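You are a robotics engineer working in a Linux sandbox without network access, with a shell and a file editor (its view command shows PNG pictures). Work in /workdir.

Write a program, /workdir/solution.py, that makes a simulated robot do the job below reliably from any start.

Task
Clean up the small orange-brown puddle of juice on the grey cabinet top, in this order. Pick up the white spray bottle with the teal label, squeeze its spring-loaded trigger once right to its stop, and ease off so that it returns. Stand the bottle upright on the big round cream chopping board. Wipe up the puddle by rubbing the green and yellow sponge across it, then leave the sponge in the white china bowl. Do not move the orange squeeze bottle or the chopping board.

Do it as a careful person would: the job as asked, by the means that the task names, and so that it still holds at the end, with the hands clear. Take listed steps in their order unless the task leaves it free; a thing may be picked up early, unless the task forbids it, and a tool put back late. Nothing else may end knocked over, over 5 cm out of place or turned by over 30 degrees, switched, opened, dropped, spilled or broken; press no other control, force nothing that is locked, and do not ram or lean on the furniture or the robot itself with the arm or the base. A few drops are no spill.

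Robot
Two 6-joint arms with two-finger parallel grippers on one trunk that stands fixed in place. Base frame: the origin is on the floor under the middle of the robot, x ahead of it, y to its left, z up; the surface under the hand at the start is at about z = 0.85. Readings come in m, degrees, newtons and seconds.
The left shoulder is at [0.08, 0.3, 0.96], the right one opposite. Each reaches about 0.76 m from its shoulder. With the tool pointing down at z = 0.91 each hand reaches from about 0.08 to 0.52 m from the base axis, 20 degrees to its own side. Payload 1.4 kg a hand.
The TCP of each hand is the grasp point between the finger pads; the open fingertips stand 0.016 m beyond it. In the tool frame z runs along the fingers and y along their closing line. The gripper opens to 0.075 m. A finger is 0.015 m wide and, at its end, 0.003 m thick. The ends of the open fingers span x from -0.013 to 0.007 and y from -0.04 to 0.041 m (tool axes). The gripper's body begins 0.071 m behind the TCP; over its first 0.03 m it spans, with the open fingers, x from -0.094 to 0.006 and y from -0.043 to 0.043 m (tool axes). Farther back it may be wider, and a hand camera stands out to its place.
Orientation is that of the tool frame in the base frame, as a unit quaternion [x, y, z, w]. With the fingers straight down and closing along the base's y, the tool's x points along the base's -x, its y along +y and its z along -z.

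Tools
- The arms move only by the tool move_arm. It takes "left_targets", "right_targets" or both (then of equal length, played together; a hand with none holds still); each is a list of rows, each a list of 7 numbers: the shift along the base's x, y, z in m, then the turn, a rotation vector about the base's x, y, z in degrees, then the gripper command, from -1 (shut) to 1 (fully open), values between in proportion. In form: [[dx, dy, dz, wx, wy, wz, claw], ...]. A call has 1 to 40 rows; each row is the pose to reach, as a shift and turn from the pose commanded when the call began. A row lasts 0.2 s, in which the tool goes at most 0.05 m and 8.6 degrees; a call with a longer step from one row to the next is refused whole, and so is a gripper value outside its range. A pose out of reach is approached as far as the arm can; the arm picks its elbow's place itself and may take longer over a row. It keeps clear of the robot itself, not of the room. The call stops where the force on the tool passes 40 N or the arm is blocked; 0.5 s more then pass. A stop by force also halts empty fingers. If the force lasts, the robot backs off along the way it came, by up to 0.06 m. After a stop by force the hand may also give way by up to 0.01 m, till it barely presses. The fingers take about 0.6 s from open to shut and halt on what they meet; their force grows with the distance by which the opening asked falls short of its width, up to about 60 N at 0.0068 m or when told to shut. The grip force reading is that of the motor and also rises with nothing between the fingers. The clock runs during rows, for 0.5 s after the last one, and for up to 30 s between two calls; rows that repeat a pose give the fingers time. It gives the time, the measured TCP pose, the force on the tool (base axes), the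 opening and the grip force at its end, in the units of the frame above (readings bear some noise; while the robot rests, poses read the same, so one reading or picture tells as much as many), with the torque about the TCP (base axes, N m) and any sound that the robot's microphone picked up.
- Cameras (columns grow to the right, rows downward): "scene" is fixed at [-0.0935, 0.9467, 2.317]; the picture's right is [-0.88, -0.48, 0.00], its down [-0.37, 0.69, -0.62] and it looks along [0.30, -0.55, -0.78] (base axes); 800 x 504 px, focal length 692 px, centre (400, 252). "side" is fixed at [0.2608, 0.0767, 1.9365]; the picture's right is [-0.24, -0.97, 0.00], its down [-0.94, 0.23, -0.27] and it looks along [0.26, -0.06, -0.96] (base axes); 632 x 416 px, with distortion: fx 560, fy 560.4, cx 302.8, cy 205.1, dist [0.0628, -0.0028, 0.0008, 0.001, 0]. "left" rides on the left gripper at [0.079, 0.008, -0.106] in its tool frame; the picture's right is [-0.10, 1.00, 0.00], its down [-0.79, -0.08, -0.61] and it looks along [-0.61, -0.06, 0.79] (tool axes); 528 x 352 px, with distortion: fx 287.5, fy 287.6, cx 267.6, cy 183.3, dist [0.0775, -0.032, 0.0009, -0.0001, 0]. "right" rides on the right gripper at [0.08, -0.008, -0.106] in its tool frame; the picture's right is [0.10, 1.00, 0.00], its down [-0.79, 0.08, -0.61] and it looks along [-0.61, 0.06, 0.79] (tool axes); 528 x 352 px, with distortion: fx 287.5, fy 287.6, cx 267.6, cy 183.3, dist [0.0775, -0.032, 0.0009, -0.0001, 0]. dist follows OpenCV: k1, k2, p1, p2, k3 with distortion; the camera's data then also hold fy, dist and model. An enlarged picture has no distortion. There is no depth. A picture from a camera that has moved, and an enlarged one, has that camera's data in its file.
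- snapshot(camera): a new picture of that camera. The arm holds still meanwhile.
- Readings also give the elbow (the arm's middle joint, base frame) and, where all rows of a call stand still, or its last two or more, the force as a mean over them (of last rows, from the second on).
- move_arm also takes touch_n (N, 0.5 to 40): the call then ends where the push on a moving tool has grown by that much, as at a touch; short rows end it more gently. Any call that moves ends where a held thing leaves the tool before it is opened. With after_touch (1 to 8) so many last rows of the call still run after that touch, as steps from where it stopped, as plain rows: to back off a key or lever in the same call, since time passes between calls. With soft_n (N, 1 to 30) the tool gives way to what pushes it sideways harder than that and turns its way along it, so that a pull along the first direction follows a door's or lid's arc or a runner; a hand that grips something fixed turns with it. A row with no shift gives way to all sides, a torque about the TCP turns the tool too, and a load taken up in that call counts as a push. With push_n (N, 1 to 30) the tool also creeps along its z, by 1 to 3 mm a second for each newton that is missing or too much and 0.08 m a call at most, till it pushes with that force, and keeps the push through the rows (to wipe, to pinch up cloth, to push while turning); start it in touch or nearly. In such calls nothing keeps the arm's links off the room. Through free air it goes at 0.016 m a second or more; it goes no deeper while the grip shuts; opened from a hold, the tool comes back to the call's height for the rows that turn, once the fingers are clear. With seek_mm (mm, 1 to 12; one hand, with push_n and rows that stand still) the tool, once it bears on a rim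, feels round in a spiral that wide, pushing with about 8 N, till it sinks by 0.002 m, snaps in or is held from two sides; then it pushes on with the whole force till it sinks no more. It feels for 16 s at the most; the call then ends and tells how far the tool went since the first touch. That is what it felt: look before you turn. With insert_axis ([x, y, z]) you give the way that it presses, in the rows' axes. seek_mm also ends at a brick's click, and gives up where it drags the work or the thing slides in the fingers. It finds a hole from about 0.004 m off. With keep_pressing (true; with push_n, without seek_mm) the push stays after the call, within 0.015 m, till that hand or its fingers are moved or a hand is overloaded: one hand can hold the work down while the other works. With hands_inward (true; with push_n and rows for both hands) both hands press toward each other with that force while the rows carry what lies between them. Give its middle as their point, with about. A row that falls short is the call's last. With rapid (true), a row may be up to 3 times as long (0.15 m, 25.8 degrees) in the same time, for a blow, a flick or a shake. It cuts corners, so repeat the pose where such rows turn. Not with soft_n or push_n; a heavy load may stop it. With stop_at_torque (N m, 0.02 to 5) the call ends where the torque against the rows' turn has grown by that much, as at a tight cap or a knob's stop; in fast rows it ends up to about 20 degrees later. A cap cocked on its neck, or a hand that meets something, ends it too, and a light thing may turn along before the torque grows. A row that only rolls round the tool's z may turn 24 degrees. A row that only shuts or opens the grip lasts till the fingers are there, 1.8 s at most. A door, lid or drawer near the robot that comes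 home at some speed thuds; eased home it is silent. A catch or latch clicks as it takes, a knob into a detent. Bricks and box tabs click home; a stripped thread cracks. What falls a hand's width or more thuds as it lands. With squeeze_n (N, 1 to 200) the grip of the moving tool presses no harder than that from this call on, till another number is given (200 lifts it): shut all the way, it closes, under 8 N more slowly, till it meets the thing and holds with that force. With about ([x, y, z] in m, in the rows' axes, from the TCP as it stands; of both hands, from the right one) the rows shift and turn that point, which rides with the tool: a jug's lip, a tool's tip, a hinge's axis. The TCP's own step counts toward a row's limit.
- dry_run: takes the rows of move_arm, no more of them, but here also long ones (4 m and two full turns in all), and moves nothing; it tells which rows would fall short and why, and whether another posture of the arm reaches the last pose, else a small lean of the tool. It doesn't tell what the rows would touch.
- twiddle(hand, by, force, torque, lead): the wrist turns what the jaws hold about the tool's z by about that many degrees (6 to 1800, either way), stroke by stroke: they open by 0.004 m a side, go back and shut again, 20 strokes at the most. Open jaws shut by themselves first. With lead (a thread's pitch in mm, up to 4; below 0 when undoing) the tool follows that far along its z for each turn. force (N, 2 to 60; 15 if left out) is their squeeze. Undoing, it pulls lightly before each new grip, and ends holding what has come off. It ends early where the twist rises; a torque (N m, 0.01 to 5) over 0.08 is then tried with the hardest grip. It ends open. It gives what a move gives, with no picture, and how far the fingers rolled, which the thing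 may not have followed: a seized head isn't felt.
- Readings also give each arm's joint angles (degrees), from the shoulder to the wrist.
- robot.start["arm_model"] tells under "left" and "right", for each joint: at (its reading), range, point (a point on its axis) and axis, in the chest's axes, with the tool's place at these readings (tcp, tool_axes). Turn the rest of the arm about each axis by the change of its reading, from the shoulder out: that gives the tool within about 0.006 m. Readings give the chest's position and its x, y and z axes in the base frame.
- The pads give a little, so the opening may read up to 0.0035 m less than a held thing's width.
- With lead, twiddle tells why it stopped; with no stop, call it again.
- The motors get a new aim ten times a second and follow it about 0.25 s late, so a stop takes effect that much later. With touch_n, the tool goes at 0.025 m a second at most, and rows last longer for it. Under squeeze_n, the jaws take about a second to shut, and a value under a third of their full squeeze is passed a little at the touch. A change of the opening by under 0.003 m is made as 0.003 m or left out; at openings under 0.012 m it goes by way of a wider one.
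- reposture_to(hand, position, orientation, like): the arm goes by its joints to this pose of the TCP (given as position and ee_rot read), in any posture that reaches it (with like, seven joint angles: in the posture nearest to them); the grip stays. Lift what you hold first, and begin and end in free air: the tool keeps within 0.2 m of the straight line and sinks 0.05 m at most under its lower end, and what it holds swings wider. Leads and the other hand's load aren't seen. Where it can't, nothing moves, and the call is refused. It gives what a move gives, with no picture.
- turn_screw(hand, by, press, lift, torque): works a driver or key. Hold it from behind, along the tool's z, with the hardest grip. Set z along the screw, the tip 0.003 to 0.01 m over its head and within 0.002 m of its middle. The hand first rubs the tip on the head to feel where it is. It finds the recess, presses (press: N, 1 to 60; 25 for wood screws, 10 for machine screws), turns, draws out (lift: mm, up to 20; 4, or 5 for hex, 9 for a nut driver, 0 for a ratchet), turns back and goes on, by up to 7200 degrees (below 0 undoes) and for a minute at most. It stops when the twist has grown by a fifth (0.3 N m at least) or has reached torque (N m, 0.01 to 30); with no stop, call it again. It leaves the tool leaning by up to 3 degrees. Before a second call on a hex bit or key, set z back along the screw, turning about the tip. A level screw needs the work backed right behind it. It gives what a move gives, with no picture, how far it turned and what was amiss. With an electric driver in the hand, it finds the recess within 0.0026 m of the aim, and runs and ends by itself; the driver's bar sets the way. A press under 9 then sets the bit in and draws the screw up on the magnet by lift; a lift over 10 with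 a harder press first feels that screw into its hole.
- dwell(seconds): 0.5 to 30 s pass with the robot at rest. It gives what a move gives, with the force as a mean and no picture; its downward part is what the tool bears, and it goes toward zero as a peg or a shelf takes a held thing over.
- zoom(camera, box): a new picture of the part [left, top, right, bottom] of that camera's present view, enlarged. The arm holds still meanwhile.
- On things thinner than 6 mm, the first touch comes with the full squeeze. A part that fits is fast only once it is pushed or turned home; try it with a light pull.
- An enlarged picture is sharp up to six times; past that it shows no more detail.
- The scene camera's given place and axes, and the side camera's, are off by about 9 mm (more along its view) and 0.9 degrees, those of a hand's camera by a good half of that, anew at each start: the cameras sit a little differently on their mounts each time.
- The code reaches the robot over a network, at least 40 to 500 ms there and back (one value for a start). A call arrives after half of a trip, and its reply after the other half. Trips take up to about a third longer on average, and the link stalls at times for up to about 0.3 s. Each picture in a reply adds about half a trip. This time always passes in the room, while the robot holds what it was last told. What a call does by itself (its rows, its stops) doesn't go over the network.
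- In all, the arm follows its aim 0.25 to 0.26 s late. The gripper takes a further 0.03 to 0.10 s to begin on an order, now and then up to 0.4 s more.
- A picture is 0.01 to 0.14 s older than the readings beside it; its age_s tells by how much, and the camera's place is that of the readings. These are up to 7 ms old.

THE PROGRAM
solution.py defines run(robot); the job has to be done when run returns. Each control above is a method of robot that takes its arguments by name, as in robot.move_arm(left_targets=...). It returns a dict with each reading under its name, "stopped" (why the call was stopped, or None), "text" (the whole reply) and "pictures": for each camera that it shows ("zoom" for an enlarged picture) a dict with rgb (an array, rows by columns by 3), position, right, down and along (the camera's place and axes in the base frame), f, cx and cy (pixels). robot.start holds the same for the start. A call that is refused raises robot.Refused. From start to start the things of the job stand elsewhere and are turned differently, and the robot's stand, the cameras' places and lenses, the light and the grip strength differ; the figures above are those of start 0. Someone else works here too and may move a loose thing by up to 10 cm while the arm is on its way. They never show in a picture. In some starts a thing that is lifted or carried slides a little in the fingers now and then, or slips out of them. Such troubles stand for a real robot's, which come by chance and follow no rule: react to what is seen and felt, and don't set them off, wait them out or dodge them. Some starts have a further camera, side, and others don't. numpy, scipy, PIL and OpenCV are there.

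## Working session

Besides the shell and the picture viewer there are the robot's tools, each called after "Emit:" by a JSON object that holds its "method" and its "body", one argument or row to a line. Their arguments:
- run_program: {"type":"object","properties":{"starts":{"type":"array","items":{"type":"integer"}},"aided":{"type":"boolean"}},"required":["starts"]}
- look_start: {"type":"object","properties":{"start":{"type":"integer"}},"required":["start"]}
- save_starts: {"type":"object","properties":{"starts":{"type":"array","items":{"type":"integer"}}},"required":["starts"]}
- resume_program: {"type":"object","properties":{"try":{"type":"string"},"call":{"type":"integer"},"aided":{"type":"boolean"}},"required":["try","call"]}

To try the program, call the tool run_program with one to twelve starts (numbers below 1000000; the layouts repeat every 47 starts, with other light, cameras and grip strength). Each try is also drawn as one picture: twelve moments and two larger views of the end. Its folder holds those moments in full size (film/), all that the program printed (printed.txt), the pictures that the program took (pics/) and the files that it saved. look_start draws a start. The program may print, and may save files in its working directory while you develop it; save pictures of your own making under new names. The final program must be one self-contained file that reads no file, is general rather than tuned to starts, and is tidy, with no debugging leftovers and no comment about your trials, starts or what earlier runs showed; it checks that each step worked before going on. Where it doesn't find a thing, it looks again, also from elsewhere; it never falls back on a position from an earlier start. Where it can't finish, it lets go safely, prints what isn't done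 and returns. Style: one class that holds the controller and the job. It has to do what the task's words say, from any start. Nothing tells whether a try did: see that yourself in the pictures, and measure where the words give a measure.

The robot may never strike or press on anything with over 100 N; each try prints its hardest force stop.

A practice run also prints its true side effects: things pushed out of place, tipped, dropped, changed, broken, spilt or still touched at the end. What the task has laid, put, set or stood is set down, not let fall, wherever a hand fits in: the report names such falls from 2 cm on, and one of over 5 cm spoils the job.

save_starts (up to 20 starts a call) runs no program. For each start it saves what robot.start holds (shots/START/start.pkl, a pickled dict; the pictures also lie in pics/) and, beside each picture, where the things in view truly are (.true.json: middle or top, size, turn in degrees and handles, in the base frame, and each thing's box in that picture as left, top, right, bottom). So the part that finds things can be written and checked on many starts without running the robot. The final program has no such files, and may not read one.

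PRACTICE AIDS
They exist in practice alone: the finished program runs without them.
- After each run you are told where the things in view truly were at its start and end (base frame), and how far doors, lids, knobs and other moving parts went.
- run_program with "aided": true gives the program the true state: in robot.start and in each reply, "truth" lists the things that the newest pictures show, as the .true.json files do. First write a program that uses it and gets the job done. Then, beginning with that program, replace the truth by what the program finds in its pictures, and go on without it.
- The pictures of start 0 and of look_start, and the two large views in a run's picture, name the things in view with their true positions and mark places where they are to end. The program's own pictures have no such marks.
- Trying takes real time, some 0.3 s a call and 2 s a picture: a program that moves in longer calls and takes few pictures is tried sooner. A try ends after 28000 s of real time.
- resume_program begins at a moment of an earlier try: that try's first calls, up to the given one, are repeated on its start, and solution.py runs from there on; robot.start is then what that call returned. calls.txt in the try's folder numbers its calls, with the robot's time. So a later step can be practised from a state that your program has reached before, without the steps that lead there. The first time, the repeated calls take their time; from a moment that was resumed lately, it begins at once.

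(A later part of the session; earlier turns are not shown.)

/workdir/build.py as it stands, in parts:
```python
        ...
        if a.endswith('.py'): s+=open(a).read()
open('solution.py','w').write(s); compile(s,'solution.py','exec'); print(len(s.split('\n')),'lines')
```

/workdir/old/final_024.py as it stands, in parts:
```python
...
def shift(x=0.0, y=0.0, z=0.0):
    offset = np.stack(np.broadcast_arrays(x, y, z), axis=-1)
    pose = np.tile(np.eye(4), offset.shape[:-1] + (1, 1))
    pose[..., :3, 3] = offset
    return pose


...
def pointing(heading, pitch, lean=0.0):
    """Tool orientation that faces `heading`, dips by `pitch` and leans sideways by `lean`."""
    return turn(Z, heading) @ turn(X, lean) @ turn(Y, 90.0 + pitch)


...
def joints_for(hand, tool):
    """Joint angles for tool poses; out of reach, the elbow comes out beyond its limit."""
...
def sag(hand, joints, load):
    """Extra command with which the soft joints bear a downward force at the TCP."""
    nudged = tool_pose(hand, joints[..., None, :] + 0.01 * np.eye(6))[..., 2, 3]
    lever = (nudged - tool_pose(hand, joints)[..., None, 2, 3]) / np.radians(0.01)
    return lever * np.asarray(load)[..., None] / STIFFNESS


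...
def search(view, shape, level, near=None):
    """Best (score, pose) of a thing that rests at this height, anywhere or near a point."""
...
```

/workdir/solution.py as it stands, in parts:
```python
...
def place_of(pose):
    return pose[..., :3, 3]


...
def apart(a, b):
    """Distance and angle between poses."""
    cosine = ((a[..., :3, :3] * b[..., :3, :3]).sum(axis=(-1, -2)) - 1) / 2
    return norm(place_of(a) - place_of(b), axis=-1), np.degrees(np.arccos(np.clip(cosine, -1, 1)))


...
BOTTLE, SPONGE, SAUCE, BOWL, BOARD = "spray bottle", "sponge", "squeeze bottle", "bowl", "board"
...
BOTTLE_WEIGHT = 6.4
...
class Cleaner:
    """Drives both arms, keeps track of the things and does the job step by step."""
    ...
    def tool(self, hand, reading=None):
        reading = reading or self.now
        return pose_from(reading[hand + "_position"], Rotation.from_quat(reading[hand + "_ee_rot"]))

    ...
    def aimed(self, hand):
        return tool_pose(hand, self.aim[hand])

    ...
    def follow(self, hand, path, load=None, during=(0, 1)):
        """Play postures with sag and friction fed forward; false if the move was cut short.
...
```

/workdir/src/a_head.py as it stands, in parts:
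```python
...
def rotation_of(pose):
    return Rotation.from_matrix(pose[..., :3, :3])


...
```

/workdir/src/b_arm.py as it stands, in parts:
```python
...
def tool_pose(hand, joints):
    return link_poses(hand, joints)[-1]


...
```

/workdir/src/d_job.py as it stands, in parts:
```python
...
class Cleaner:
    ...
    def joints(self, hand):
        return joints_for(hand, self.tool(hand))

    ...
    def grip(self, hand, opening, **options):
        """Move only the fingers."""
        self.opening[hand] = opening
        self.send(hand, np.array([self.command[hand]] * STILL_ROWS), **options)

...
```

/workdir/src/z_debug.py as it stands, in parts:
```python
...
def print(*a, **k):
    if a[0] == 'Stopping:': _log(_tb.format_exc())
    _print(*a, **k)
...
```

```bash
cd /workdir && cat > t7.py <<'E'
import re,glob,sys
import numpy as np
np.set_printoptions(suppress=True,precision=1,linewidth=200)
exec(open('old/final_024.py').read())
out=[]
for f in sorted(glob.glob('runs/0[12]*/log.txt')):
    if f<'runs/015': continue
    L=open(f).read().split('\n')
    for i,l in enumerate(L):
        if 'take_hold' in l and 'spray bottle = True' in l:
            m=re.search(r'\. [\d.]+ (\w) (\d+) <(\S+) (\S+) (\S+) t (\S+) (\S+) (\S+)> e \[(.*?)\] dq \[(.*?)\] F(\d+) lag(\d+)',L[i+1])
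            if not m or 'left the tool' in L[i+1]: continue
            h='left' if m[1]=='l' else 'right'
            T=shift(*map(float,m.group(3,4,5)))@pointing(*map(float,m.group(6,7,8)))
            dq=np.array(m[10].split(),float)
            q=joints_for(h,T)-dq
            told=q+sag(h,q,6.4)
            out.append((q[2],f[5:16],h[0],q,told,m[9],dq,m[12]))
for o in sorted(out,key=lambda o:o[0]): print(*o[1:])
E
python t7.py
```

```text
017_start47 l [-23.9  68.3  19.6   0.6  57.7 -10.7] [-23.9  65.3  17.7  -5.2  57.6 -10.9] -1  2 19 [ 0.1  1.3 -5.8  2.3  0.2  0.5] 43
016_start47 l [-23.8  68.3  22.3  -7.5  58.1 -16.2] [-23.8  65.4  20.5 -13.2  57.4 -16.5] -1  1 12 [ 0.1 -0.6  0.1 -2.1  0.2  0.1] 50
017_start57 l [-32.7  61.7  24.3  13.3 -29.8   2. ] [-32.7  58.6  22.2   5.7 -30.3   2.2] 2 1 5 [ 0.2 -0.3  0.4 -1.4 -0.2 -0. ] 73
016_start57 l [-32.7  61.4  24.8  13.2 -29.8   2.7] [-32.7  58.3  22.8   5.6 -30.3   2.9]  2  0 13 [ 0.1  0.1 -0.9 -1.7 -0.3 -0.1] 66
015_start20 l [-31.7  48.7  33.6   9.1  16.9  -4. ] [-31.7  45.6  31.4   0.6  17.   -4.1]   0   0 -13 [-0.  -0.3  1.9  0.2 -0.4 -0.1] 97
020_start64 r [31.1 53.  34.9 -9.8 74.2 -8.5] [ 31.1  50.4  33.2 -14.2  73.   -8.4]  3  2 -7 [ 0.   1.1 -0.9  0.9 -0.3  0. ] 50
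020_start72 l [-21.7  52.4  39.5 -15.   46.3  -6.5] [-21.7  49.4  37.5 -21.9  45.3  -6.4]   2   0 -10 [ 0.1  0.2  0.7  0.6 -0.2  0.1] 80
022_start66 l [-29.3  55.4  39.8 -18.6   3.1   1.3] [-29.3  52.2  37.5 -27.5   3.1   1.4]   3   0 -18 [0.1 0.5 0.7 1.2 0.  0.1] 111
021_start66 r [ 31.8  51.4  42.9 -19.6  53.4 -10.3] [ 31.8  48.5  40.9 -25.9  52.  -10.2]   2   1 -11 [-0.1  0.4  0.6  0.9 -0.3  0.5] 75
020_start66 r [ 31.9  51.3  43.2 -19.9  53.7 -10.1] [ 31.9  48.4  41.3 -26.2  52.3 -10. ]   2   1 -10 [-0.1  0.1  1.   0.9 -0.5  0.3] 74
016_start50 r [  2.9  45.9  46.   -3.6 -66.5   0.4] [  2.9  43.2  44.2  -8.8 -66.3   0.4]  1  0 -8 [ 0.   0.1  0.8  0.8  0.4 -0.4] 57
018_start67 l [-31.3  43.5  47.9  -5.5  17.5  -5.4] [-31.3  40.4  45.7 -14.   17.4  -5.6]   1   1 -13 [ 0.1  0.1  1.   0.9  0.1 -0.2] 98
019_start69 r [  7.5  45.1  48.1  -2.6 -62.7   2.1] [  7.5  42.4  46.3  -8.1 -62.7   2.2] -1  0 -7 [0.  0.1 0.5 1.  0.1 0. ] 58
015_start22 r [  7.5  44.7  49.6  -3.8 -62.4   2.3] [  7.5  42.   47.8  -9.2 -62.5   2.4]   0   1 -10 [ 0.1  0.3  0.7  0.6 -0.  -0.2] 61
018_start69 r [  7.6  44.2  49.8  -3.7 -61.5   2.3] [  7.6  41.5  48.   -9.2 -61.5   2.3]   1   0 -11 [-0.1  0.4  0.8  0.6 -0.1 -0.1] 63
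019_start52 r [20.5 43.8 50.7 -3.8 -2.6 -1.9] [ 20.5  40.7  48.5 -12.6  -2.6  -2. ]   1  -1 -19 [-0.1  0.5  1.5  0.3  0.1 -0.2] 108
022_start61 r [28.7 42.7 50.8 -8.7 26.9  0.3] [ 28.7  39.7  48.7 -17.   26.6   0.4]   1   1 -11 [-0.   0.3  0.6  0.9 -0.1  0.2] 93
016_start51 r [24.1 43.8 52.6 -9.5 11.5  1.6] [ 24.1  40.7  50.3 -18.3  11.4   1.7]   0   1 -15 [-0.   0.3  0.9  0.9 -0.4  0.2] 104
016_start48 r [16.5 37.3 53.2  3.9  4.5  1.3] [16.5 34.4 51.  -4.8  4.6  1.3]  -1   0 -11 [-0.1 -0.   1.1  0.5 -0.3  0.2] 96
018_start75 r [33.7 39.7 53.3 -2.8 56.7  2.3] [33.7 37.1 51.4 -9.  56.7  2.4]  0  0 -9 [-0.   0.   0.9  0.7  0.   0.2] 65
015_start29 r [  5.2  39.1  53.4   3.9 -53.8  -3.6] [  5.2  36.4  51.5  -2.3 -54.3  -3.6]  -1  -1 -11 [-0.   0.2  0.7  1.2 -0.  -0.2] 67
015_start27 l [-31.3  36.5  53.6   2.6 -27.2  -3.1] [-31.3  33.7  51.5  -5.5 -27.3  -3.2]   0   1 -13 [ 0.2 -0.2  1.8  0.1  0.2  0.1] 90
015_start28 r [33.7 39.5 53.7 -2.8 55.8  1.1] [33.7 36.8 51.8 -8.9 55.8  1.1] -1  0 -8 [-0.  -0.3  1.4  0.3 -0.1  0.4] 64
017_start48 r [16.5 36.4 55.9  0.9  4.5  1.4] [16.5 33.5 53.7 -7.8  4.5  1.4]   0   0 -12 [-0.1  0.2  0.6  1.  -0.2  0. ] 96
021_start61 r [ 28.5  41.4  56.2 -15.9  26.9  -1.1] [ 28.5  38.4  54.  -24.2  26.5  -1. ]   1   2 -12 [ 0.1  0.3  0.9  0.4 -0.2  0.1] 94
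016_start27 l [-31.7  35.4  56.3   1.3 -28.6  -3.2] [-31.7  32.6  54.1  -6.7 -28.8  -3.2]  -1   1 -11 [ 0.1 -0.3  1.6  0.3  0.2 -0. ] 87
020_start61 r [ 28.6  42.1  56.4 -18.1  26.5  -2.7] [ 28.6  39.1  54.2 -26.4  26.   -2.7]  1  1 -9 [ 0.1  0.5 -0.4  1.7  0.1  0.2] 96
021_start5/ r [ 20.   42.   57.6 -12.5  -4.   -1.8] [ 20.   39.   55.3 -21.4  -4.   -1.9]   2   2 -26 [ 0.2  1.2  0.9  0.8  0.2 -0.2] 125
018_start71 r [27.7 35.3 57.6  5.3 53.7  6.6] [27.7 32.7 55.7 -0.9 54.4  6.6] -1 -1 -9 [-0.2 -0.2  1.1  0.9 -0.5  0.5] 65
022_start5/ r [ 19.7  41.7  58.6 -14.   -4.5  -1.8] [ 19.7  38.7  56.4 -22.9  -4.4  -1.9]   4  -1 -25 [-0.2  1.3  1.   0.3 -0.1 -0.1] 124
021_start54 r [18.8 35.  60.1 -3.8 19.6  1.9] [ 18.8  32.1  57.9 -12.3  19.7   1.9]   0   0 -13 [-0.   0.3  0.7  0.9  0.1  0.2] 94
015_start24 r [27.7 34.6 62.1 -3.1 54.6  4.1] [27.7 31.9 60.1 -9.3 54.9  4.1]  1 -2 -8 [-0.2  0.3  0.3  1.  -0.2  0.1] 64
020_start54 r [18.8 34.4 62.1 -6.4 19.6  2.4] [ 18.8  31.5  59.9 -14.9  19.6   2.5]  -1  -1 -14 [-0.   0.1  1.1  0.8  0.1  0.3] 95
021_start5/ r [ 18.8  39.   62.5 -14.4 -11.4  -0.7] [ 18.8  36.   60.3 -23.2 -11.4  -0.7]   2  -1 -23 [-0.1  0.9  1.   1.   0.1 -0.3] 128
022_start65 r [ 12.7  36.7  63.2 -13.2 -22.5   2.3] [ 12.7  33.8  61.  -21.6 -22.3   2.3]   0   1 -17 [0.1 0.2 1.5 0.5 0.3 0.1] 107
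020_start53 r [ 23.3  35.8  63.8 -12.6  17.4  -1.5] [ 23.3  32.9  61.5 -21.2  17.3  -1.5]   0   0 -13 [-0.   0.3  0.8  0.9 -0.1  0.2] 107
019_start71 r [27.6 33.6 63.8 -4.3 53.9  3.5] [ 27.6  31.   61.8 -10.5  54.2   3.5]   1   0 -12 [-0.1  0.4  0.9  0.6 -0.5  0.6] 72
020_start65 r [ 12.   37.8  64.1 -18.7 -25.8   2.9] [ 12.   34.8  61.9 -27.  -25.5   2.9]   0   0 -18 [-0.   0.4  1.3  0.7 -0.1 -0. ] 111
020_start70 r [  2.9  29.3  64.5  10.4 -70.5 -15. ] [  2.9  27.   62.8   5.8 -71.9 -15. ] -1  0 -5 [ 0.  -0.2  0.9  0.1  0.1 -0.2] 47
018_start67 l [-10.8  25.9  66.4   6.8  38.4   2.9] [-10.8  23.4  64.3  -0.4  39.    2.8]   0   0 -11 [-0.   0.6 -0.2  2.  -0.2  0.2] 75
015_start16 r [31.3 26.4 66.8  6.4 55.8 10.5] [31.3 24.  64.9  0.4 56.6 10.6]   2   1 -10 [-0.1  0.3  1.  -0.3 -0.3  0.3] 61
015_start23 r [  3.7  25.7  66.9  16.1 -66.2 -17.9] [  3.7  23.4  65.2  11.2 -67.9 -17.9] -2  0 -6 [ 0.  -0.2  1.   0.5  0.2 -0.5] 48
020_start59 r [22.8 30.1 67.  -2.8 10.9 -0.7] [ 22.8  27.3  64.8 -11.4  11.   -0.8]  -1  -1 -13 [-0.   0.2  0.9  0.7  0.1 -0.1] 95
018_start60 r [24.3 29.7 69.3 -8.7 12.4  2.9] [ 24.3  26.9  67.1 -17.4  12.4   3. ]   0  -1 -11 [-0.3  0.1  0.6  1.  -0.5  0.5] 102
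018_start63 r [32.5 26.6 71.7 -6.1 57.6  6.1] [ 32.5  24.1  69.8 -12.2  57.8   6.2]  1  0 -9 [-0.1  0.2  0.9  0.4 -0.4  0. ] 66
015_start13 r [ 25.9  30.5  71.9 -16.8  17.1   1.6] [ 25.9  27.6  69.7 -25.4  17.    1.7]   2   1 -18 [-0.1  0.8  0.6  0.9 -0.2  0.8] 114
020_start56 r [ 30.2  28.8  73.1 -13.2  31.2   0.4] [ 30.2  26.   71.  -21.2  31.1   0.4]   1   0 -18 [-0.   0.8  0.7  1.   0.   0.2] 104
016_start49 r [  5.8  21.6  73.2  10.8 -50.9 -10.4] [  5.8  19.3  71.3   4.7 -52.1 -10.3]   0  -1 -10 [ 0.   0.4  0.4  1.   0.4 -0.2] 61
020_start73 r [ 17.3  26.3  74.6 -12.  -23.8  -0.8] [ 17.3  23.6  72.4 -20.3 -23.7  -0.8]  0  0 -6 [-0.   0.2  0.2  0.7  0.1 -0.2] 99
018_start60 r [ 27.7  25.5  76.3 -12.    1.6   2.6] [ 27.7  22.7  74.  -20.9   1.6   2.6]   1   0 -18 [-0.   0.6  0.9  0.8  0.   0.5] 113
016_start21 r [24.5 24.  76.3 -9.2 18.6  1.8] [ 24.5  21.3  74.1 -17.7  18.6   1.8]  -1   1 -14 [ 0.   0.3  0.9  0.9 -0.2  0.2] 103
020_start55 r [ 11.1  23.3  77.3 -10.3 -27.2  -0.8] [ 11.1  20.6  75.1 -18.4 -27.2  -0.8]   0   0 -10 [ 0.1  0.2  0.5  1.2  0.4 -0.2] 94
018_start63 r [28.6 17.8 77.4  4.5 34.1  8. ] [28.6 15.3 75.3 -3.  34.7  8.1]  -1   0 -10 [-0.  -0.1  1.4 -0.1 -0.3  0.1] 74
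015_start15 r [ 16.9  27.7  77.9 -18.2 -12.1   0. ] [ 16.9  24.9  75.6 -27.  -12.1  -0. ]   1   0 -20 [-0.   0.8  0.7  1.2  0.  -0. ] 118
016_start58 r [28.3 18.4 78.3 -1.1 31.5  3.4] [28.3 15.9 76.2 -8.8 31.8  3.4]  0  0 -9 [-0.1  0.2  0.6  0.6 -0.5  0.2] 77
016_start62 r [ 17.6  27.5  78.4 -18.8  -9.5   0. ] [ 17.6  24.6  76.2 -27.6  -9.5  -0. ]   2  -1 -23 [-0.2  1.   1.2  0.7 -0.1 -0. ] 120
015_start21 r [ 24.5  24.2  80.  -17.7  19.1   1.6] [ 24.5  21.5  77.8 -26.3  19.    1.6]   2   2 -18 [-0.1  0.8  0.5  1.2 -0.6  0.1] 110
028_start44 r [ 19.7  23.   82.9 -25.4  -7.3   1.7] [ 19.7  20.3  80.7 -34.3  -7.2   1.7]   4   1 -54 [-0.   2.   1.2  5.3  0.1  0.4] 151
```

```bash
cd /workdir && for r in 025 026 027; do echo == $r; cat runs/${r}_start44/printed.txt | cut -c1-400 | head -30; done; cat exp.py | head -40; grep -l reposture *.py old/* 2>/dev/null | head; grep -n "^ *2[3-9]  \|^ *4[3-6]  " runs/028_start44/log.txt | grep " \. " | cut -c1-170
```

```text
== 025
time_s: 86.8
right_position: [0.6026, 0.1529, 1.1826]
right_ee_rot: [-0.219, 0.651, 0.251, 0.683]
right_ft_force: [-15.4, -12.9, -8.7]
right_ft_torque: [-0.38, 0.48, 0.07]
right_grip_width: 0.0239
right_gripper_force: 51.6
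right_joint angles: [40.1, 52.4, 0.0, 30.1, 4.1, 91.2, 1.5]
right_elbow: [0.235, -0.152, 1.121]
right hand out of reach, approached as far as the arm can: row 1 (row 1: the arm is stretched; short by 0.009 m and 1.0 degrees)
right joints allow a turn about the tool's z of: [110.0, -110.0]
stops so far: 3, the hardest at 40 N
stopped in row 2 (right hand): the force on the tool passed its limit at 40 N (the readings are from after the stop); the commanded pose is now the measured one stopped in row 2 (right hand): the force on the tool passed its limit at 40 N (the readings are from after the stop); the commanded pose is now the measured one
== 026
time_s: 89.2
right_position: [0.6013, 0.1624, 1.1538]
right_ee_rot: [-0.223, 0.658, 0.25, 0.675]
right_ft_force: [-6.4, -5.5, -4.0]
right_ft_torque: [0.17, -0.11, 0.06]
right_grip_width: 0.0238
right_gripper_force: 51.6
right_joint angles: [40.8, 51.5, 0.0, 37.4, -0.9, 91.6, 1.6]
right_elbow: [0.231, -0.152, 1.124]
right joints allow a turn about the tool's z of: [110.0, -110.0]
stops so far: 4, the hardest at 40 N
stopped in row 4 (right hand): the arm was blocked; the commanded pose is now the measured one stopped in row 4 (right hand): the arm was blocked; the commanded pose is now the measured one
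== 027
time_s: 84.7
right_position: [0.602, 0.1522, 1.1988]
right_ee_rot: [-0.216, 0.643, 0.253, 0.689]
right_ft_force: [-9.3, -7.8, -4.6]
right_ft_torque: [0.1, -0.02, 0.07]
right_grip_width: 0.0239
right_gripper_force: 51.6
right_joint angles: [40.1, 56.0, 0.0, 20.3, 9.1, 91.3, 1.5]
right_elbow: [0.243, -0.146, 1.107]
right hand out of reach, approached as far as the arm can: row 20 (row 20: the arm is stretched; short by 0.008 m and 0.0 degrees)
right joints allow a turn about the tool's z of: [110.0, -110.0]
stops so far: 2
stopped in row 21 (right hand): the arm was blocked; the commanded pose is now the measured one stopped in row 21 (right hand): the arm was blocked; the commanded pose is now the measured one
def run(robot):
    c=C(robot)
    c.shift('left',[-0.05,0,0.05]); c.joint('left',[0.32,0.3,1.1],frame(0,20)); c.snap('left')
    c.shift('right',[-0.02,0.03,0.07])
    R=frame(-12,60); g=np.array([0.555,-0.243,0.874]); P=np.array([0.545,-0.125,0.85])
    c.joint('right',g+[0,0.0,0.1],R); c.settle('right'); c.snap('right')
    c.line('right',g+[0,0.0,0.045],R); c.settle('right'); c.snap('right')
    c.line('right',g,R,step=0.006); c.settle('right'); c.snap('right'); c.zoom('scene',g,0.1)
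    c.grip('right',0,squeeze_n=12); c.snap('right'); c.zoom('scene',g,0.1); c.log(c.T['sponge'])
    c.shift('right',[0,0,0.04],step=0.01)
    c.line('right',[P[0],P[1]-0.07,0.9]); c.settle('right')
    c.line('right',[P[0],P[1]-0.07,0.874],step=0.005,load=-3); c.zoom('scene',P,0.1); c.log(c.T['sponge'])
    for k in range(2):
        c.line('right',[P[0],P[1]+0.05,0.874],step=0.012); c.zoom('scene',P,0.1); c.zoom('side',P,0.1); c.log(c.T['sponge'])
        c.line('right',[P[0],P[1]-0.09,0.874],step=0.012); c.zoom('scene',P,0.1); c.log(c.T['sponge'])
    c.shift('right',[0,0,0.06],step=0.01,load=0); c.zoom('scene',P,0.1); c.snap('right')
    c.grip('right',0,squeeze_n=30); c.snap('right')
76: 23   . 53.0 r 1 <0.6339 -0.0713 1.1338 t 27 -10 1> e [ 0 -1 -1] dq [-0.  -0.1  0.1  0.3  0.3 -0.1] F3 lag8 w 0.075 0.0 
82: 25   . 54.7 r 2 <0.6337 -0.0700 1.1327 t 27 -10 1> e [ 0  0 -2] dq [-0.1  0.1  0.2 -0.1 -0.3  0.4] F2 lag7 w 0.0239 50.8 
84: 26  . 58.2 r 12 <0.6381 -0.0688 1.1359 t 27 -1 2> e [  4   1 -54] dq [-0.   2.   1.2  5.3  0.1  0.4] F4 lag151 w 0.0238 51.6 ['stops so far: 1', 'stopped in row 12 (r
90: 28  . 60.9 r 9 <0.6100 -0.0719 1.2056 t 26 -5 2> e [ 9  3 16] dq [  0.1   2.3 -11.   13.5   0.4   0.3] F11 lag76 w 0.0239 51.3 ['stops so far: 1']
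93: 29   . 64.3 l 14 <0.5672 0.0220 1.0895 t -64 -15 -0> e [0 0 0] dq [-0.  -0.1  0.1  0.  -0.1  0. ] F4 lag3 w 0.075 0.1 ['stops so far: 1']
126: 43  . 85.2 r 21 <0.6051 0.1530 1.1809 t 38 -2 2> e [  9 -21  -9] dq [ -1.9   4.6 -14.7  18.   -0.    1.2] F8 lag106 w 0.0238 51.1 ['right hand out of reach, approach
136: 46  . 86.5 r 5 <0.5986 0.1469 1.2183 t 38 -7 2> e [  4 -17  28] dq [ -1.1   3.3 -15.5  14.5   0.7   1. ] F21 lag77 w 0.0239 50.8 ['right hand out of reach, approache
```

View /workdir/runs/028_start44/film/03_58s.png

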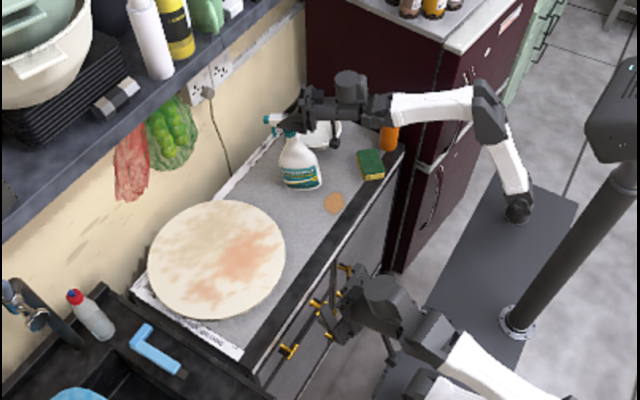

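```bash
cd /workdir && cat > x1.py <<'E'
import sys
s=open('old/final_024.py').read()
s+='''
V=%s
np.set_printoptions(suppress=True,precision=1,linewidth=200)
def run(robot):
    c=Cleaner(robot); h='right'
    c.aim[h]=joints_for(h,shift(0,0,0.002)@c.tool(h))
    c.command[h]=shift(0,0,0.006)@c.tool(h)
    c.opening[h]=0; c.held[h]=(BOTTLE,shift())
    def rep(t):
        print(t,'e',(place_of(c.tool(h))-place_of(goal))*1000,'F',c.now[h+'_ft_force'],c.now[h+'_ft_torque'],'lag',1000*apart(c.tool(h),c.command[h])[0],apart(c.tool(h),c.command[h])[1],c.now['stopped'])
    rises = np.r_[np.linspace(0.002, 0.01, 6), np.linspace(0.015, 0.055, 6)]
    goal=shift(z=0.055)@c.aimed(h)
    P=lambda r: joints_for(h, shift(z=np.array(r)-0.055) @ goal)
    if V==0:
        c.follow(h,P(rises),BOTTLE_WEIGHT,(0,0.5)); rep('same')
    if V==1:
        c.follow(h,P(np.r_[rises,[0.055]*3]),BOTTLE_WEIGHT,(0,0.4)); rep('still')
    if V==2:
        c.follow(h,P(rises[:6]),BOTTLE_WEIGHT); rep('half')
        for r in list(rises[6:])+[0.065,0.075,0.085,0.095,0.105]:
            ok=c.follow(h,P([r])); rep(r)
            if not ok: break
'''%sys.argv[1]
open('solution.py','w').write(s)
E
python x1.py 2
```

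```text
(no output)
```

Emit:
{"method": "resume_program", "body": {
  "try": "028_start44",
  "call": 25,
  "aided": true
}}

```text
start 44: the program ran to its end; ended at 61 s after 6 calls; force stops 0; side effects: corner spray is still touched; bench sponge was laid on the spill, not wiped over it; picture: runs/029_start44/film.png
truly, at the start (base frame, m): spray bottle middle [0.654, -0.077, 0.985], turned -151.0 degrees; spray bottle trigger middle [0.686, -0.059, 1.075], turned to -0.0 degrees (shut 0.0, open 20.0); chopping board middle [0.68, 0.232, 0.858], turned 177.0 degrees; sponge middle [0.486, -0.247, 0.867]; china bowl middle [0.687, -0.259, 0.878], turned 79.0 degrees; chilli squeeze bottle middle [0.483, -0.353, 0.956], turned -80.0 degrees; cabinet drawer middle [0.549, 0.233, 0.688], slid to 0.0 (shut 0.0, open 0.26); sink scraper middle [0.628, 0.496, 0.859], turned -88.0 degrees; freezer door middle [0.337, -0.665, 1.005], turned to 0.0 degrees (shut 0.0, open 110.0)
truly, at the end (base frame, m): spray bottle middle [0.644, -0.079, 0.988], turned -153.0 degrees; spray bottle trigger middle [0.684, -0.059, 1.074], turned to -0.0 degrees (shut 0.0, open 20.0); chopping board middle [0.68, 0.232, 0.858], turned 177.0 degrees; sponge middle [0.486, -0.247, 0.867]; china bowl middle [0.687, -0.259, 0.878], turned 79.0 degrees; chilli squeeze bottle middle [0.483, -0.353, 0.956], turned -80.0 degrees; carrier bag middle [0.846, 0.13, 1.236], turned -90.0 degrees; carrier bag middle [0.856, 0.203, 1.229], turned -77.0 degrees; bag clip middle [0.661, -0.05, 1.473], turned -90.0 degrees; pill box middle [0.678, 0.034, 1.475], turned -90.0 degrees; crumpled bag middle [0.736, -0.054, 1.507], turned -90.0 degrees; small grater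 middle [0.7, -0.003, 1.5], turned -80.0 degrees; mug middle [0.675, 0.096, 1.503], turned 145.0 degrees; spice jar middle [0.515, -0.446, 1.278], turned -115.0 degrees; date syrup bottle middle [0.682, -0.207, 1.538], turned -90.0 degrees; cabinet drawer middle [0.549, 0.233, 0.688], slid to 0.0 (shut 0.0, open 0.26)
truly, parts that move: spray bottle trigger turns from 0 (shut) to 20 (open) degrees: -0 at the start, -0 to -0 on the way, -0 at the end; cabinet drawer slides from 0 (shut) to 260 (open) mm: 0 at the start, 0 to 0 on the way, 0 at the end; freezer door turns from 0 (shut) to 110 (open) degrees: 0 at the start, 0 to 0 on the way, 0 at the end
half e [  0.2  -1.  -51.1] F [-5.7, -1.6, -9.6] [0.18, -0.28, -0.01] lag 101.5227888345495 14.224320332504147 None
0.015 e [  0.1  -0.2 -50.7] F [-3.1, -1.6, -9.4] [0.16, -0.21, 0.03] lag 106.27211244028456 14.632190191052699 None
0.023 e [  0.7  -0.  -50. ] F [-2.8, -0.8, -10.7] [0.17, -0.18, 0.03] lag 113.78672072657378 15.547798728526798 None
0.031 e [  0.9   1.6 -48.8] F [1.3, 0.1, -11.1] [0.2, -0.24, 0.09] lag 120.80296288549832 16.60634266874104 None
0.039 e [  2.7  -1.1 -46.4] F [1.9, 0.6, -9.1] [0.12, -0.24, -0.04] lag 126.57451935597044 17.338148135395716 None
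0.047 e [  2.5   0.9 -54.7] F [-2.7, -1.1, -2.2] [-0.05, 0.1, 0.02] lag 46.77552778964654 5.067882809515788 stopped in row 1 (right hand): the arm was blocked; the commanded pose is now the measured one
```

```bash
cd /workdir && python - <<'E'
s=open('x1.py').read()
s=s.replace("'''%sys","""    def dq(): print('   defl',c.joints(h)-joints_for(h,c.command[h]),[ (t['centre'],t.get('tilt')) for t in robot.snapshot(camera='scene')['truth'] if t['name']=='spray bottle'])
    if V==3:
        c.follow(h,P([0.002,0.003,0.004,0.005]),5.0); rep('5'); dq()
        for w in (5.5,6,6.5,7,7.5,8,8.5,9,9.5,10,10.5,11):
            ok=c.follow(h,P([0.005]*2),w); rep(w); dq()
            if not ok: break
        for w in (10,9,8,7):
            ok=c.follow(h,P([0.005]*2),w); rep(w); dq()
'''%sys""")
open('x1.py','w').write(s)
E
python x1.py 3
```

```text
(no output)
```

Emit:
{"method": "resume_program", "body": {
  "try": "028_start44",
  "call": 25,
  "aided": true
}}

```text
start 44: the program ran to its end; ended at 72 s after 26 calls; force stops 0; side effects: corner spray is still touched; bench sponge was laid on the spill, not wiped over it; picture: runs/030_start44/film.png
truly, at the start (base frame, m): spray bottle middle [0.654, -0.077, 0.985], turned -151.0 degrees; spray bottle trigger middle [0.686, -0.059, 1.075], turned to -0.0 degrees (shut 0.0, open 20.0); chopping board middle [0.68, 0.232, 0.858], turned 177.0 degrees; sponge middle [0.486, -0.247, 0.867]; china bowl middle [0.687, -0.259, 0.878], turned 79.0 degrees; chilli squeeze bottle middle [0.483, -0.353, 0.956], turned -80.0 degrees; cabinet drawer middle [0.549, 0.233, 0.688], slid to 0.0 (shut 0.0, open 0.26); sink scraper middle [0.628, 0.496, 0.859], turned -88.0 degrees; freezer door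 middle [0.337, -0.665, 1.005], turned to 0.0 degrees (shut 0.0, open 110.0)
truly, at the end (base frame, m): spray bottle middle [0.664, -0.072, 1.006], turned -154.0 degrees; spray bottle trigger middle [0.692, -0.056, 1.098], turned to -0.0 degrees (shut 0.0, open 20.0); chopping board middle [0.68, 0.232, 0.858], turned 177.0 degrees; sponge middle [0.486, -0.247, 0.867]; china bowl middle [0.687, -0.259, 0.878], turned 79.0 degrees; chilli squeeze bottle middle [0.483, -0.353, 0.956], turned -80.0 degrees; carrier bag middle [0.846, 0.13, 1.236], turned -90.0 degrees; bag clip middle [0.661, -0.05, 1.473], turned -90.0 degrees; carrier bag middle [0.856, 0.203, 1.229], turned -77.0 degrees; pill box middle [0.678, 0.034, 1.475], turned -90.0 degrees; crumpled bag middle [0.736, -0.054, 1.507], turned -90.0 degrees; small grater middle [0.7, -0.003, 1.5], turned -80.0 degrees; mug middle [0.675, 0.096, 1.503], turned 145.0 degrees; date syrup bottle middle [0.682, -0.207, 1.538], turned -90.0 degrees; spice jar middle [0.515, -0.446, 1.278], turned -115.0 degrees; cabinet drawer middle [0.549, 0.233, 0.688], slid to 0.0 (shut 0.0, open 0.26)
truly, parts that move: spray bottle trigger turns from 0 (shut) to 20 (open) degrees: -0 at the start, -0 to -0 on the way, -0 at the end; cabinet drawer slides from 0 (shut) to 260 (open) mm: 0 at the start, 0 to 0 on the way, 0 at the end; freezer door turns from 0 (shut) to 110 (open) degrees: 0 at the start, 0 to 0 on the way, 0 at the end
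 -52.] F [0.2, 0.6, -6.9] [0.19, -0.25, -0.01] lag 78.46080551970843 11.110725350873206 None
   defl [-0.1  2.9  3.1  5.2  0.  -0.1] [([0.653, -0.075, 0.985], 1)]
5.5 e [ -0.5  -0.  -52.3] F [1.8, 0.3, -2.1] [0.0, 0.2, -0.01] lag 85.46895205931045 12.178508021834647 None
   defl [-0.2  3.1  3.3  5.8 -0.  -0.2] [([0.653, -0.075, 0.985], 1)]
6 e [ -0.9   0.4 -51.4] F [6.9, 2.5, -5.2] [0.08, 0.08, 0.07] lag 91.30115880034846 13.15769148096811 None
   defl [-0.1  3.2  3.5  6.5 -0.1 -0.3] [([0.653, -0.075, 0.985], 1)]
6.5 e [ -0.2  -1.1 -51.2] F [3.5, 1.4, -5.1] [0.1, 0.05, -0.05] lag 97.79256981385954 14.247461684085305 None
   defl [-0.   3.4  3.6  7.3 -0.  -0.3] [([0.653, -0.075, 0.985], 1)]
7 e [ -0.2  -0.4 -50.7] F [3.1, 1.1, -8.5] [0.11, -0.05, -0.01] lag 104.13744946219806 15.251554435801841 None
   defl [-0.2  3.7  3.7  7.9 -0.1 -0.3] [([0.653, -0.076, 0.985], 1)]
7.5 e [ -0.4  -0.  -50.6] F [2.8, 1.6, -4.5] [0.06, 0.1, -0.04] lag 110.73530368515897 16.258848731113993 None
   defl [-0.2  3.9  3.9  8.5 -0.  -0.4] [([0.653, -0.075, 0.985], 1)]
8 e [ -0.5   0.1 -50.3] F [3.3, 0.8, -6.4] [0.0, 0.05, -0.04] lag 117.13515087900718 17.269340410213612 None
   defl [-0.1  4.1  4.1  9.1  0.  -0.4] [([0.653, -0.075, 0.985], 1)]
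8.5 e [ -0.4  -1.2 -48.5] F [2.8, 0.7, -7.1] [0.02, 0.09, -0.02] lag 122.00663855406886 17.944379554629712 None
   defl [-0.1  4.3  4.3  9.4 -0.1 -0.4] [([0.654, -0.075, 0.987], 1)]
9 e [ -0.4   0.1 -55.7] F [-3.2, -0.6, -1.0] [0.04, -0.05, 0.06] lag 5.714892824891648 0.36100887278142635 stopped in row 2 (right hand): the arm was blocked; the commanded pose is now the measured one
   defl [-0.   0.3  1.2 -1.8 -0.1  0.2] [([0.653, -0.075, 0.985], 1)]
10 e [  0.5   0.4 -56.1] F [-3.6, -2.0, -2.2] [-0.04, 0.08, 0.05] lag 6.133514490078241 0.6171555251856075 stopped in row 4 (right hand): the arm was blocked; the commanded pose is now the measured one
   defl [ 0.1  0.3  0.4 -0.2  0.3  0.2] [([0.652, -0.076, 0.985], 1)]
9 e [ 3.3  1.9 -4.6] F [2.5, 0.6, -6.5] [0.09, -0.04, 0.04] lag 87.72945533565995 12.75458848093439 None
   defl [ 0.2  5.  -0.3  8.   0.5  0.1] [([0.674, -0.069, 1.032], 7)]
8 e [  4.6   0.1 -20.8] F [-0.5, -0.3, -6.9] [0.03, 0.0, -0.02] lag 80.59382813804444 11.997415136260798 None
   defl [ 0.1  4.7 -0.6  7.9  0.4  0. ] [([0.668, -0.07, 1.016], 5)]
7 e [  3.9   0.8 -30.4] F [5.8, 2.4, -6.8] [0.13, -0.17, -0.05] lag 76.10015991359076 11.089652545754781 None
   defl [-0.   4.3 -0.   6.8  0.1  0.1] [([0.664, -0.072, 1.006], 3)]
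```

```bash
cd /workdir && python - <<'E'
s=open('x1.py').read()
s=s.replace("'''%sys","""    if V==4:
        c.follow(h,P(np.r_[rises,0.063,0.071,0.079,0.065,0.055]),BOTTLE_WEIGHT,(0,6/17)); rep('over'); dq()
    if V==5:
        c.follow(h,P(np.r_[rises[:6],0.025,0.04,0.055,0.055]),BOTTLE_WEIGHT,(0,0.6)); rep('brisk'); dq()
'''%sys""")
open('x1.py','w').write(s)
E
python x1.py 4
```

```text
(no output)
```

Emit:
{"method": "resume_program", "body": {
  "try": "028_start44",
  "call": 25,
  "aided": true
}}

```text
start 44: the program ran to its end; ended at 59 s after 2 calls; force stops 0; side effects: corner spray is still touched; bench sponge was laid on the spill, not wiped over it; picture: runs/031_start44/film.png
truly, at the start (base frame, m): spray bottle middle [0.654, -0.077, 0.985], turned -151.0 degrees; spray bottle trigger middle [0.686, -0.059, 1.075], turned to -0.0 degrees (shut 0.0, open 20.0); chopping board middle [0.68, 0.232, 0.858], turned 177.0 degrees; sponge middle [0.486, -0.247, 0.867]; china bowl middle [0.687, -0.259, 0.878], turned 79.0 degrees; chilli squeeze bottle middle [0.483, -0.353, 0.956], turned -80.0 degrees; cabinet drawer middle [0.549, 0.233, 0.688], slid to 0.0 (shut 0.0, open 0.26); sink scraper middle [0.628, 0.496, 0.859], turned -88.0 degrees; freezer door middle [0.337, -0.665, 1.005], turned to 0.0 degrees (shut 0.0, open 110.0)
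truly, at the end (base frame, m): spray bottle middle [0.648, -0.078, 1.0], turned -153.0 degrees; spray bottle trigger middle [0.686, -0.058, 1.088], turned to -0.0 degrees (shut 0.0, open 20.0); chopping board middle [0.68, 0.232, 0.858], turned 177.0 degrees; sponge middle [0.486, -0.247, 0.867]; china bowl middle [0.687, -0.259, 0.878], turned 79.0 degrees; chilli squeeze bottle middle [0.483, -0.353, 0.956], turned -80.0 degrees; carrier bag middle [0.846, 0.13, 1.236], turned -90.0 degrees; bag clip middle [0.661, -0.05, 1.473], turned -90.0 degrees; carrier bag middle [0.856, 0.203, 1.229], turned -77.0 degrees; pill box middle [0.678, 0.034, 1.475], turned -90.0 degrees; crumpled bag middle [0.736, -0.054, 1.507], turned -90.0 degrees; small grater middle [0.7, -0.003, 1.5], turned -80.0 degrees; mug middle [0.675, 0.096, 1.503], turned 145.0 degrees; date syrup bottle middle [0.682, -0.207, 1.538], turned -90.0 degrees; spice jar middle [0.515, -0.446, 1.278], turned -115.0 degrees; cabinet drawer middle [0.549, 0.233, 0.688], slid to 0.0 (shut 0.0, open 0.26)
truly, parts that move: spray bottle trigger turns from 0 (shut) to 20 (open) degrees: -0 at the start, -0 to -0 on the way, -0 at the end; cabinet drawer slides from 0 (shut) to 260 (open) mm: 0 at the start, 0 to 0 on the way, 0 at the end; freezer door turns from 0 (shut) to 110 (open) degrees: 0 at the start, 0 to 0 on the way, 0 at the end
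over e [  3.6  -0.  -34.9] F [7.0, 2.7, -5.5] [0.05, -0.02, 0.02] lag 124.13945011645735 17.53445035769127 None
   defl [-0.   4.5  4.7  8.4  0.  -0.3] [([0.648, -0.078, 1.0], 4)]
```

```bash
cd /workdir && python - <<'E'
s=open('x1.py').read()
s=s.replace("'''%sys","""    if V==6:
        c.follow(h,P(rises),BOTTLE_WEIGHT+0.5,(0,0.5)); rep('same'); dq()
        for k in range(2):
            q=joints_for(h,goal@shift(z=-0.03*k)); told=tool_pose(h,q+sag(h,q,BOTTLE_WEIGHT-0.5))
            t0=c.now['time_s']
            c.now=robot.reposture_to(hand=h,position=place_of(told).tolist(),orientation=rotation_of(told).as_quat().tolist(),like=c.now[h+'_joint angles'])
            c.command[h]=told; c.aim[h]=q
            rep('reposture %%.1f'%%(c.now['time_s']-t0)); print([l for l in c.now['text'].split(chr(10)) if not l.startswith(('left_','right_','chest'))]); dq()
            c.grip(h,0.0); rep('after'); dq()
'''%sys""")
open('x1.py','w').write(s)
E
python x1.py 6
```

```text
(no output)
```

Emit:
{"method": "resume_program", "body": {
  "try": "028_start44",
  "call": 25,
  "aided": true
}}

```text
start 44: the program ran to its end; ended at 62 s after 10 calls; force stops 0; side effects: bench sponge was laid on the spill, not wiped over it; picture: runs/032_start44/film.png
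truly, at the start (base frame, m): spray bottle middle [0.654, -0.077, 0.985], turned -151.0 degrees; spray bottle trigger middle [0.686, -0.059, 1.075], turned to -0.0 degrees (shut 0.0, open 20.0); chopping board middle [0.68, 0.232, 0.858], turned 177.0 degrees; sponge middle [0.486, -0.247, 0.867]; china bowl middle [0.687, -0.259, 0.878], turned 79.0 degrees; chilli squeeze bottle middle [0.483, -0.353, 0.956], turned -80.0 degrees; cabinet drawer middle [0.549, 0.233, 0.688], slid to 0.0 (shut 0.0, open 0.26); sink scraper middle [0.628, 0.496, 0.859], turned -88.0 degrees; freezer door middle [0.337, -0.665, 1.005], turned to 0.0 degrees (shut 0.0, open 110.0)
truly, at the end (base frame, m): spray bottle middle [0.648, -0.08, 0.985], turned -153.0 degrees; spray bottle trigger middle [0.681, -0.063, 1.075], turned to -0.0 degrees (shut 0.0, open 20.0); chopping board middle [0.68, 0.232, 0.858], turned 177.0 degrees; sponge middle [0.486, -0.247, 0.867]; china bowl middle [0.687, -0.259, 0.878], turned 79.0 degrees; chilli squeeze bottle middle [0.483, -0.353, 0.956], turned -80.0 degrees; bag clip middle [0.661, -0.05, 1.473], turned -90.0 degrees; pill box middle [0.678, 0.034, 1.475], turned -90.0 degrees; small grater middle [0.7, -0.003, 1.5], turned -80.0 degrees; crumpled bag middle [0.736, -0.054, 1.507], turned -90.0 degrees; carrier bag middle [0.846, 0.13, 1.236], turned -90.0 degrees; mug middle [0.675, 0.096, 1.503], turned 145.0 degrees; date syrup bottle middle [0.682, -0.207, 1.538], turned -90.0 degrees; large water bottle middle [0.7, -0.135, 1.601], turned -70.0 degrees; plastic jar middle [0.8, 0.065, 1.534], turned -90.0 degrees; spice jar middle [0.515, -0.446, 1.278], turned -115.0 degrees
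truly, parts that move: spray bottle trigger turns from 0 (shut) to 20 (open) degrees: -0 at the start, -0 to -0 on the way, -0 at the end; cabinet drawer slides from 0 (shut) to 260 (open) mm: 0 at the start, 0 to 0 on the way, 0 at the end; freezer door turns from 0 (shut) to 110 (open) degrees: 0 at the start, 0 to 0 on the way, 0 at the end
The spray bottle slipped out of the right hand.
same e [-21.   -9.   80.4] F [0.2, -0.4, 0.6] [0.01, -0.01, -0.06] lag 0.0 0.0 stopped in row 12 (right hand): the held thing left the tool; the commanded pose is now the measured one
   defl [0. 0. 0. 0. 0. 0.] [([0.647, -0.079, 0.985], 1)]
reposture 1.0 e [-17.8  -8.   83.5] F [-9.1, -2.9, -3.9] [0.0, -0.13, -0.1] lag 6.033009544859871 0.7842549481162219 None
['time_s: 58.8']
   defl [-0.1 -0.6  0.4 -0.6  0.  -0.1] [([0.648, -0.08, 0.985], 0)]
after e [-18.   -7.6  83.8] F [-5.5, -1.4, -2.7] [0.01, -0.09, -0.02] lag 6.240666770483511 0.7822106178952092 None
   defl [-0.1 -0.6  0.3 -0.4 -0.1 -0.2] [([0.648, -0.08, 0.985], 0)]
reposture 1.0 e [-35.6 -15.6  62.3] F [8.2, 2.8, 3.6] [-0.06, 0.12, -0.03] lag 10.191791657023723 1.3350071966089652 None
['time_s: 60.9']
   defl [ 0.2  0.9 -0.5  0.9  0.2 -0. ] [([0.648, -0.08, 0.985], 0)]
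after e [-35.6 -15.5  62.9] F [4.1, 2.1, 1.1] [-0.09, 0.1, -0.05] lag 9.719034129696158 1.1867907204934405 None
   defl [ 0.3  1.  -0.5  0.7  0.4 -0.1] [([0.648, -0.08, 0.985], 0)]
```

```bash
cd /workdir && sed -i "s/        c.follow(h,P(rises),BOTTLE_WEIGHT+0.5,(0,0.5)); rep('same'); dq()/        goal=shift(0.634,-0.07,1.19)@pointing(27,-10,1)/" x1.py && python x1.py 6
```

```text
(no output)
```

Emit:
{"method": "resume_program", "body": {
  "try": "028_start44",
  "call": 26,
  "aided": true
}}

```text
start 44: the program ran to its end; ended at 63 s after 8 calls; force stops 0; side effects: corner spray is still touched; bench sponge was laid on the spill, not wiped over it; picture: runs/033_start44/film.png
truly, at the start (base frame, m): spray bottle middle [0.654, -0.077, 0.985], turned -151.0 degrees; spray bottle trigger middle [0.686, -0.059, 1.075], turned to -0.0 degrees (shut 0.0, open 20.0); chopping board middle [0.68, 0.232, 0.858], turned 177.0 degrees; sponge middle [0.486, -0.247, 0.867]; china bowl middle [0.687, -0.259, 0.878], turned 79.0 degrees; chilli squeeze bottle middle [0.483, -0.353, 0.956], turned -80.0 degrees; cabinet drawer middle [0.549, 0.233, 0.688], slid to 0.0 (shut 0.0, open 0.26); sink scraper middle [0.628, 0.496, 0.859], turned -88.0 degrees; freezer door middle [0.337, -0.665, 1.005], turned to 0.0 degrees (shut 0.0, open 110.0)
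truly, at the end (base frame, m): spray bottle middle [0.618, -0.089, 0.988], turned -154.0 degrees; spray bottle trigger middle [0.659, -0.069, 1.074], turned to -0.0 degrees (shut 0.0, open 20.0); chopping board middle [0.68, 0.232, 0.858], turned 177.0 degrees; sponge middle [0.486, -0.247, 0.867]; china bowl middle [0.687, -0.259, 0.878], turned 79.0 degrees; chilli squeeze bottle middle [0.483, -0.353, 0.956], turned -80.0 degrees; carrier bag middle [0.846, 0.13, 1.236], turned -90.0 degrees; bag clip middle [0.661, -0.05, 1.473], turned -90.0 degrees; carrier bag middle [0.856, 0.203, 1.229], turned -77.0 degrees; pill box middle [0.678, 0.034, 1.475], turned -90.0 degrees; small grater middle [0.7, -0.003, 1.5], turned -80.0 degrees; crumpled bag middle [0.736, -0.054, 1.507], turned -90.0 degrees; spice jar middle [0.515, -0.446, 1.278], turned -115.0 degrees; mug middle [0.675, 0.096, 1.503], turned 145.0 degrees; cabinet drawer middle [0.549, 0.233, 0.688], slid to 0.0 (shut 0.0, open 0.26); date syrup bottle middle [0.682, -0.207, 1.538], turned -90.0 degrees
truly, parts that move: spray bottle trigger turns from 0 (shut) to 20 (open) degrees: -0 at the start, -0 to -0 on the way, -0 at the end; cabinet drawer slides from 0 (shut) to 260 (open) mm: 0 at the start, 0 to 0 on the way, 0 at the end; freezer door turns from 0 (shut) to 110 (open) degrees: 0 at the start, 0 to 0 on the way, 0 at the end
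reposture 0.8 e [  6.1   0.3 -35.2] F [-4.0, -0.9, -10.7] [0.12, -0.23, -0.04] lag 115.98561898751146 17.71666051405307 None
['time_s: 59.0', 'stops so far: 1']
   defl [-0.1  4.3  2.9 10.5  0.1  0.1] [([0.648, -0.078, 1.002], 5)]
after e [  4.9   0.9 -55.9] F [-1.5, -1.1, -1.7] [-0.03, 0.04, 0.02] lag 0.0 0.0 stopped in row 2 (right hand): the arm was blocked; the commanded pose is now the measured one
   defl [0. 0. 0. 0. 0. 0.] [([0.639, -0.081, 0.989], 8)]
reposture 1.1 e [-18.8  -9.5 -45.5] F [10.6, 3.8, -5.6] [0.07, 0.04, -0.06] lag 118.62264883856207 18.241186496489618 None
['time_s: 61.7', 'stops so far: 2']
   defl [ 0.3  5.   2.5 10.7  0.4 -0. ] [([0.621, -0.088, 0.993], 5)]
after e [-19.8  -9.1 -56.9] F [-2.9, -0.6, -1.5] [-0.08, 0.1, 0.02] lag 0.0 0.0 stopped in row 2 (right hand): the arm was blocked; the commanded pose is now the measured one
   defl [0. 0. 0. 0. 0. 0.] [([0.618, -0.089, 0.988], 6)]
```

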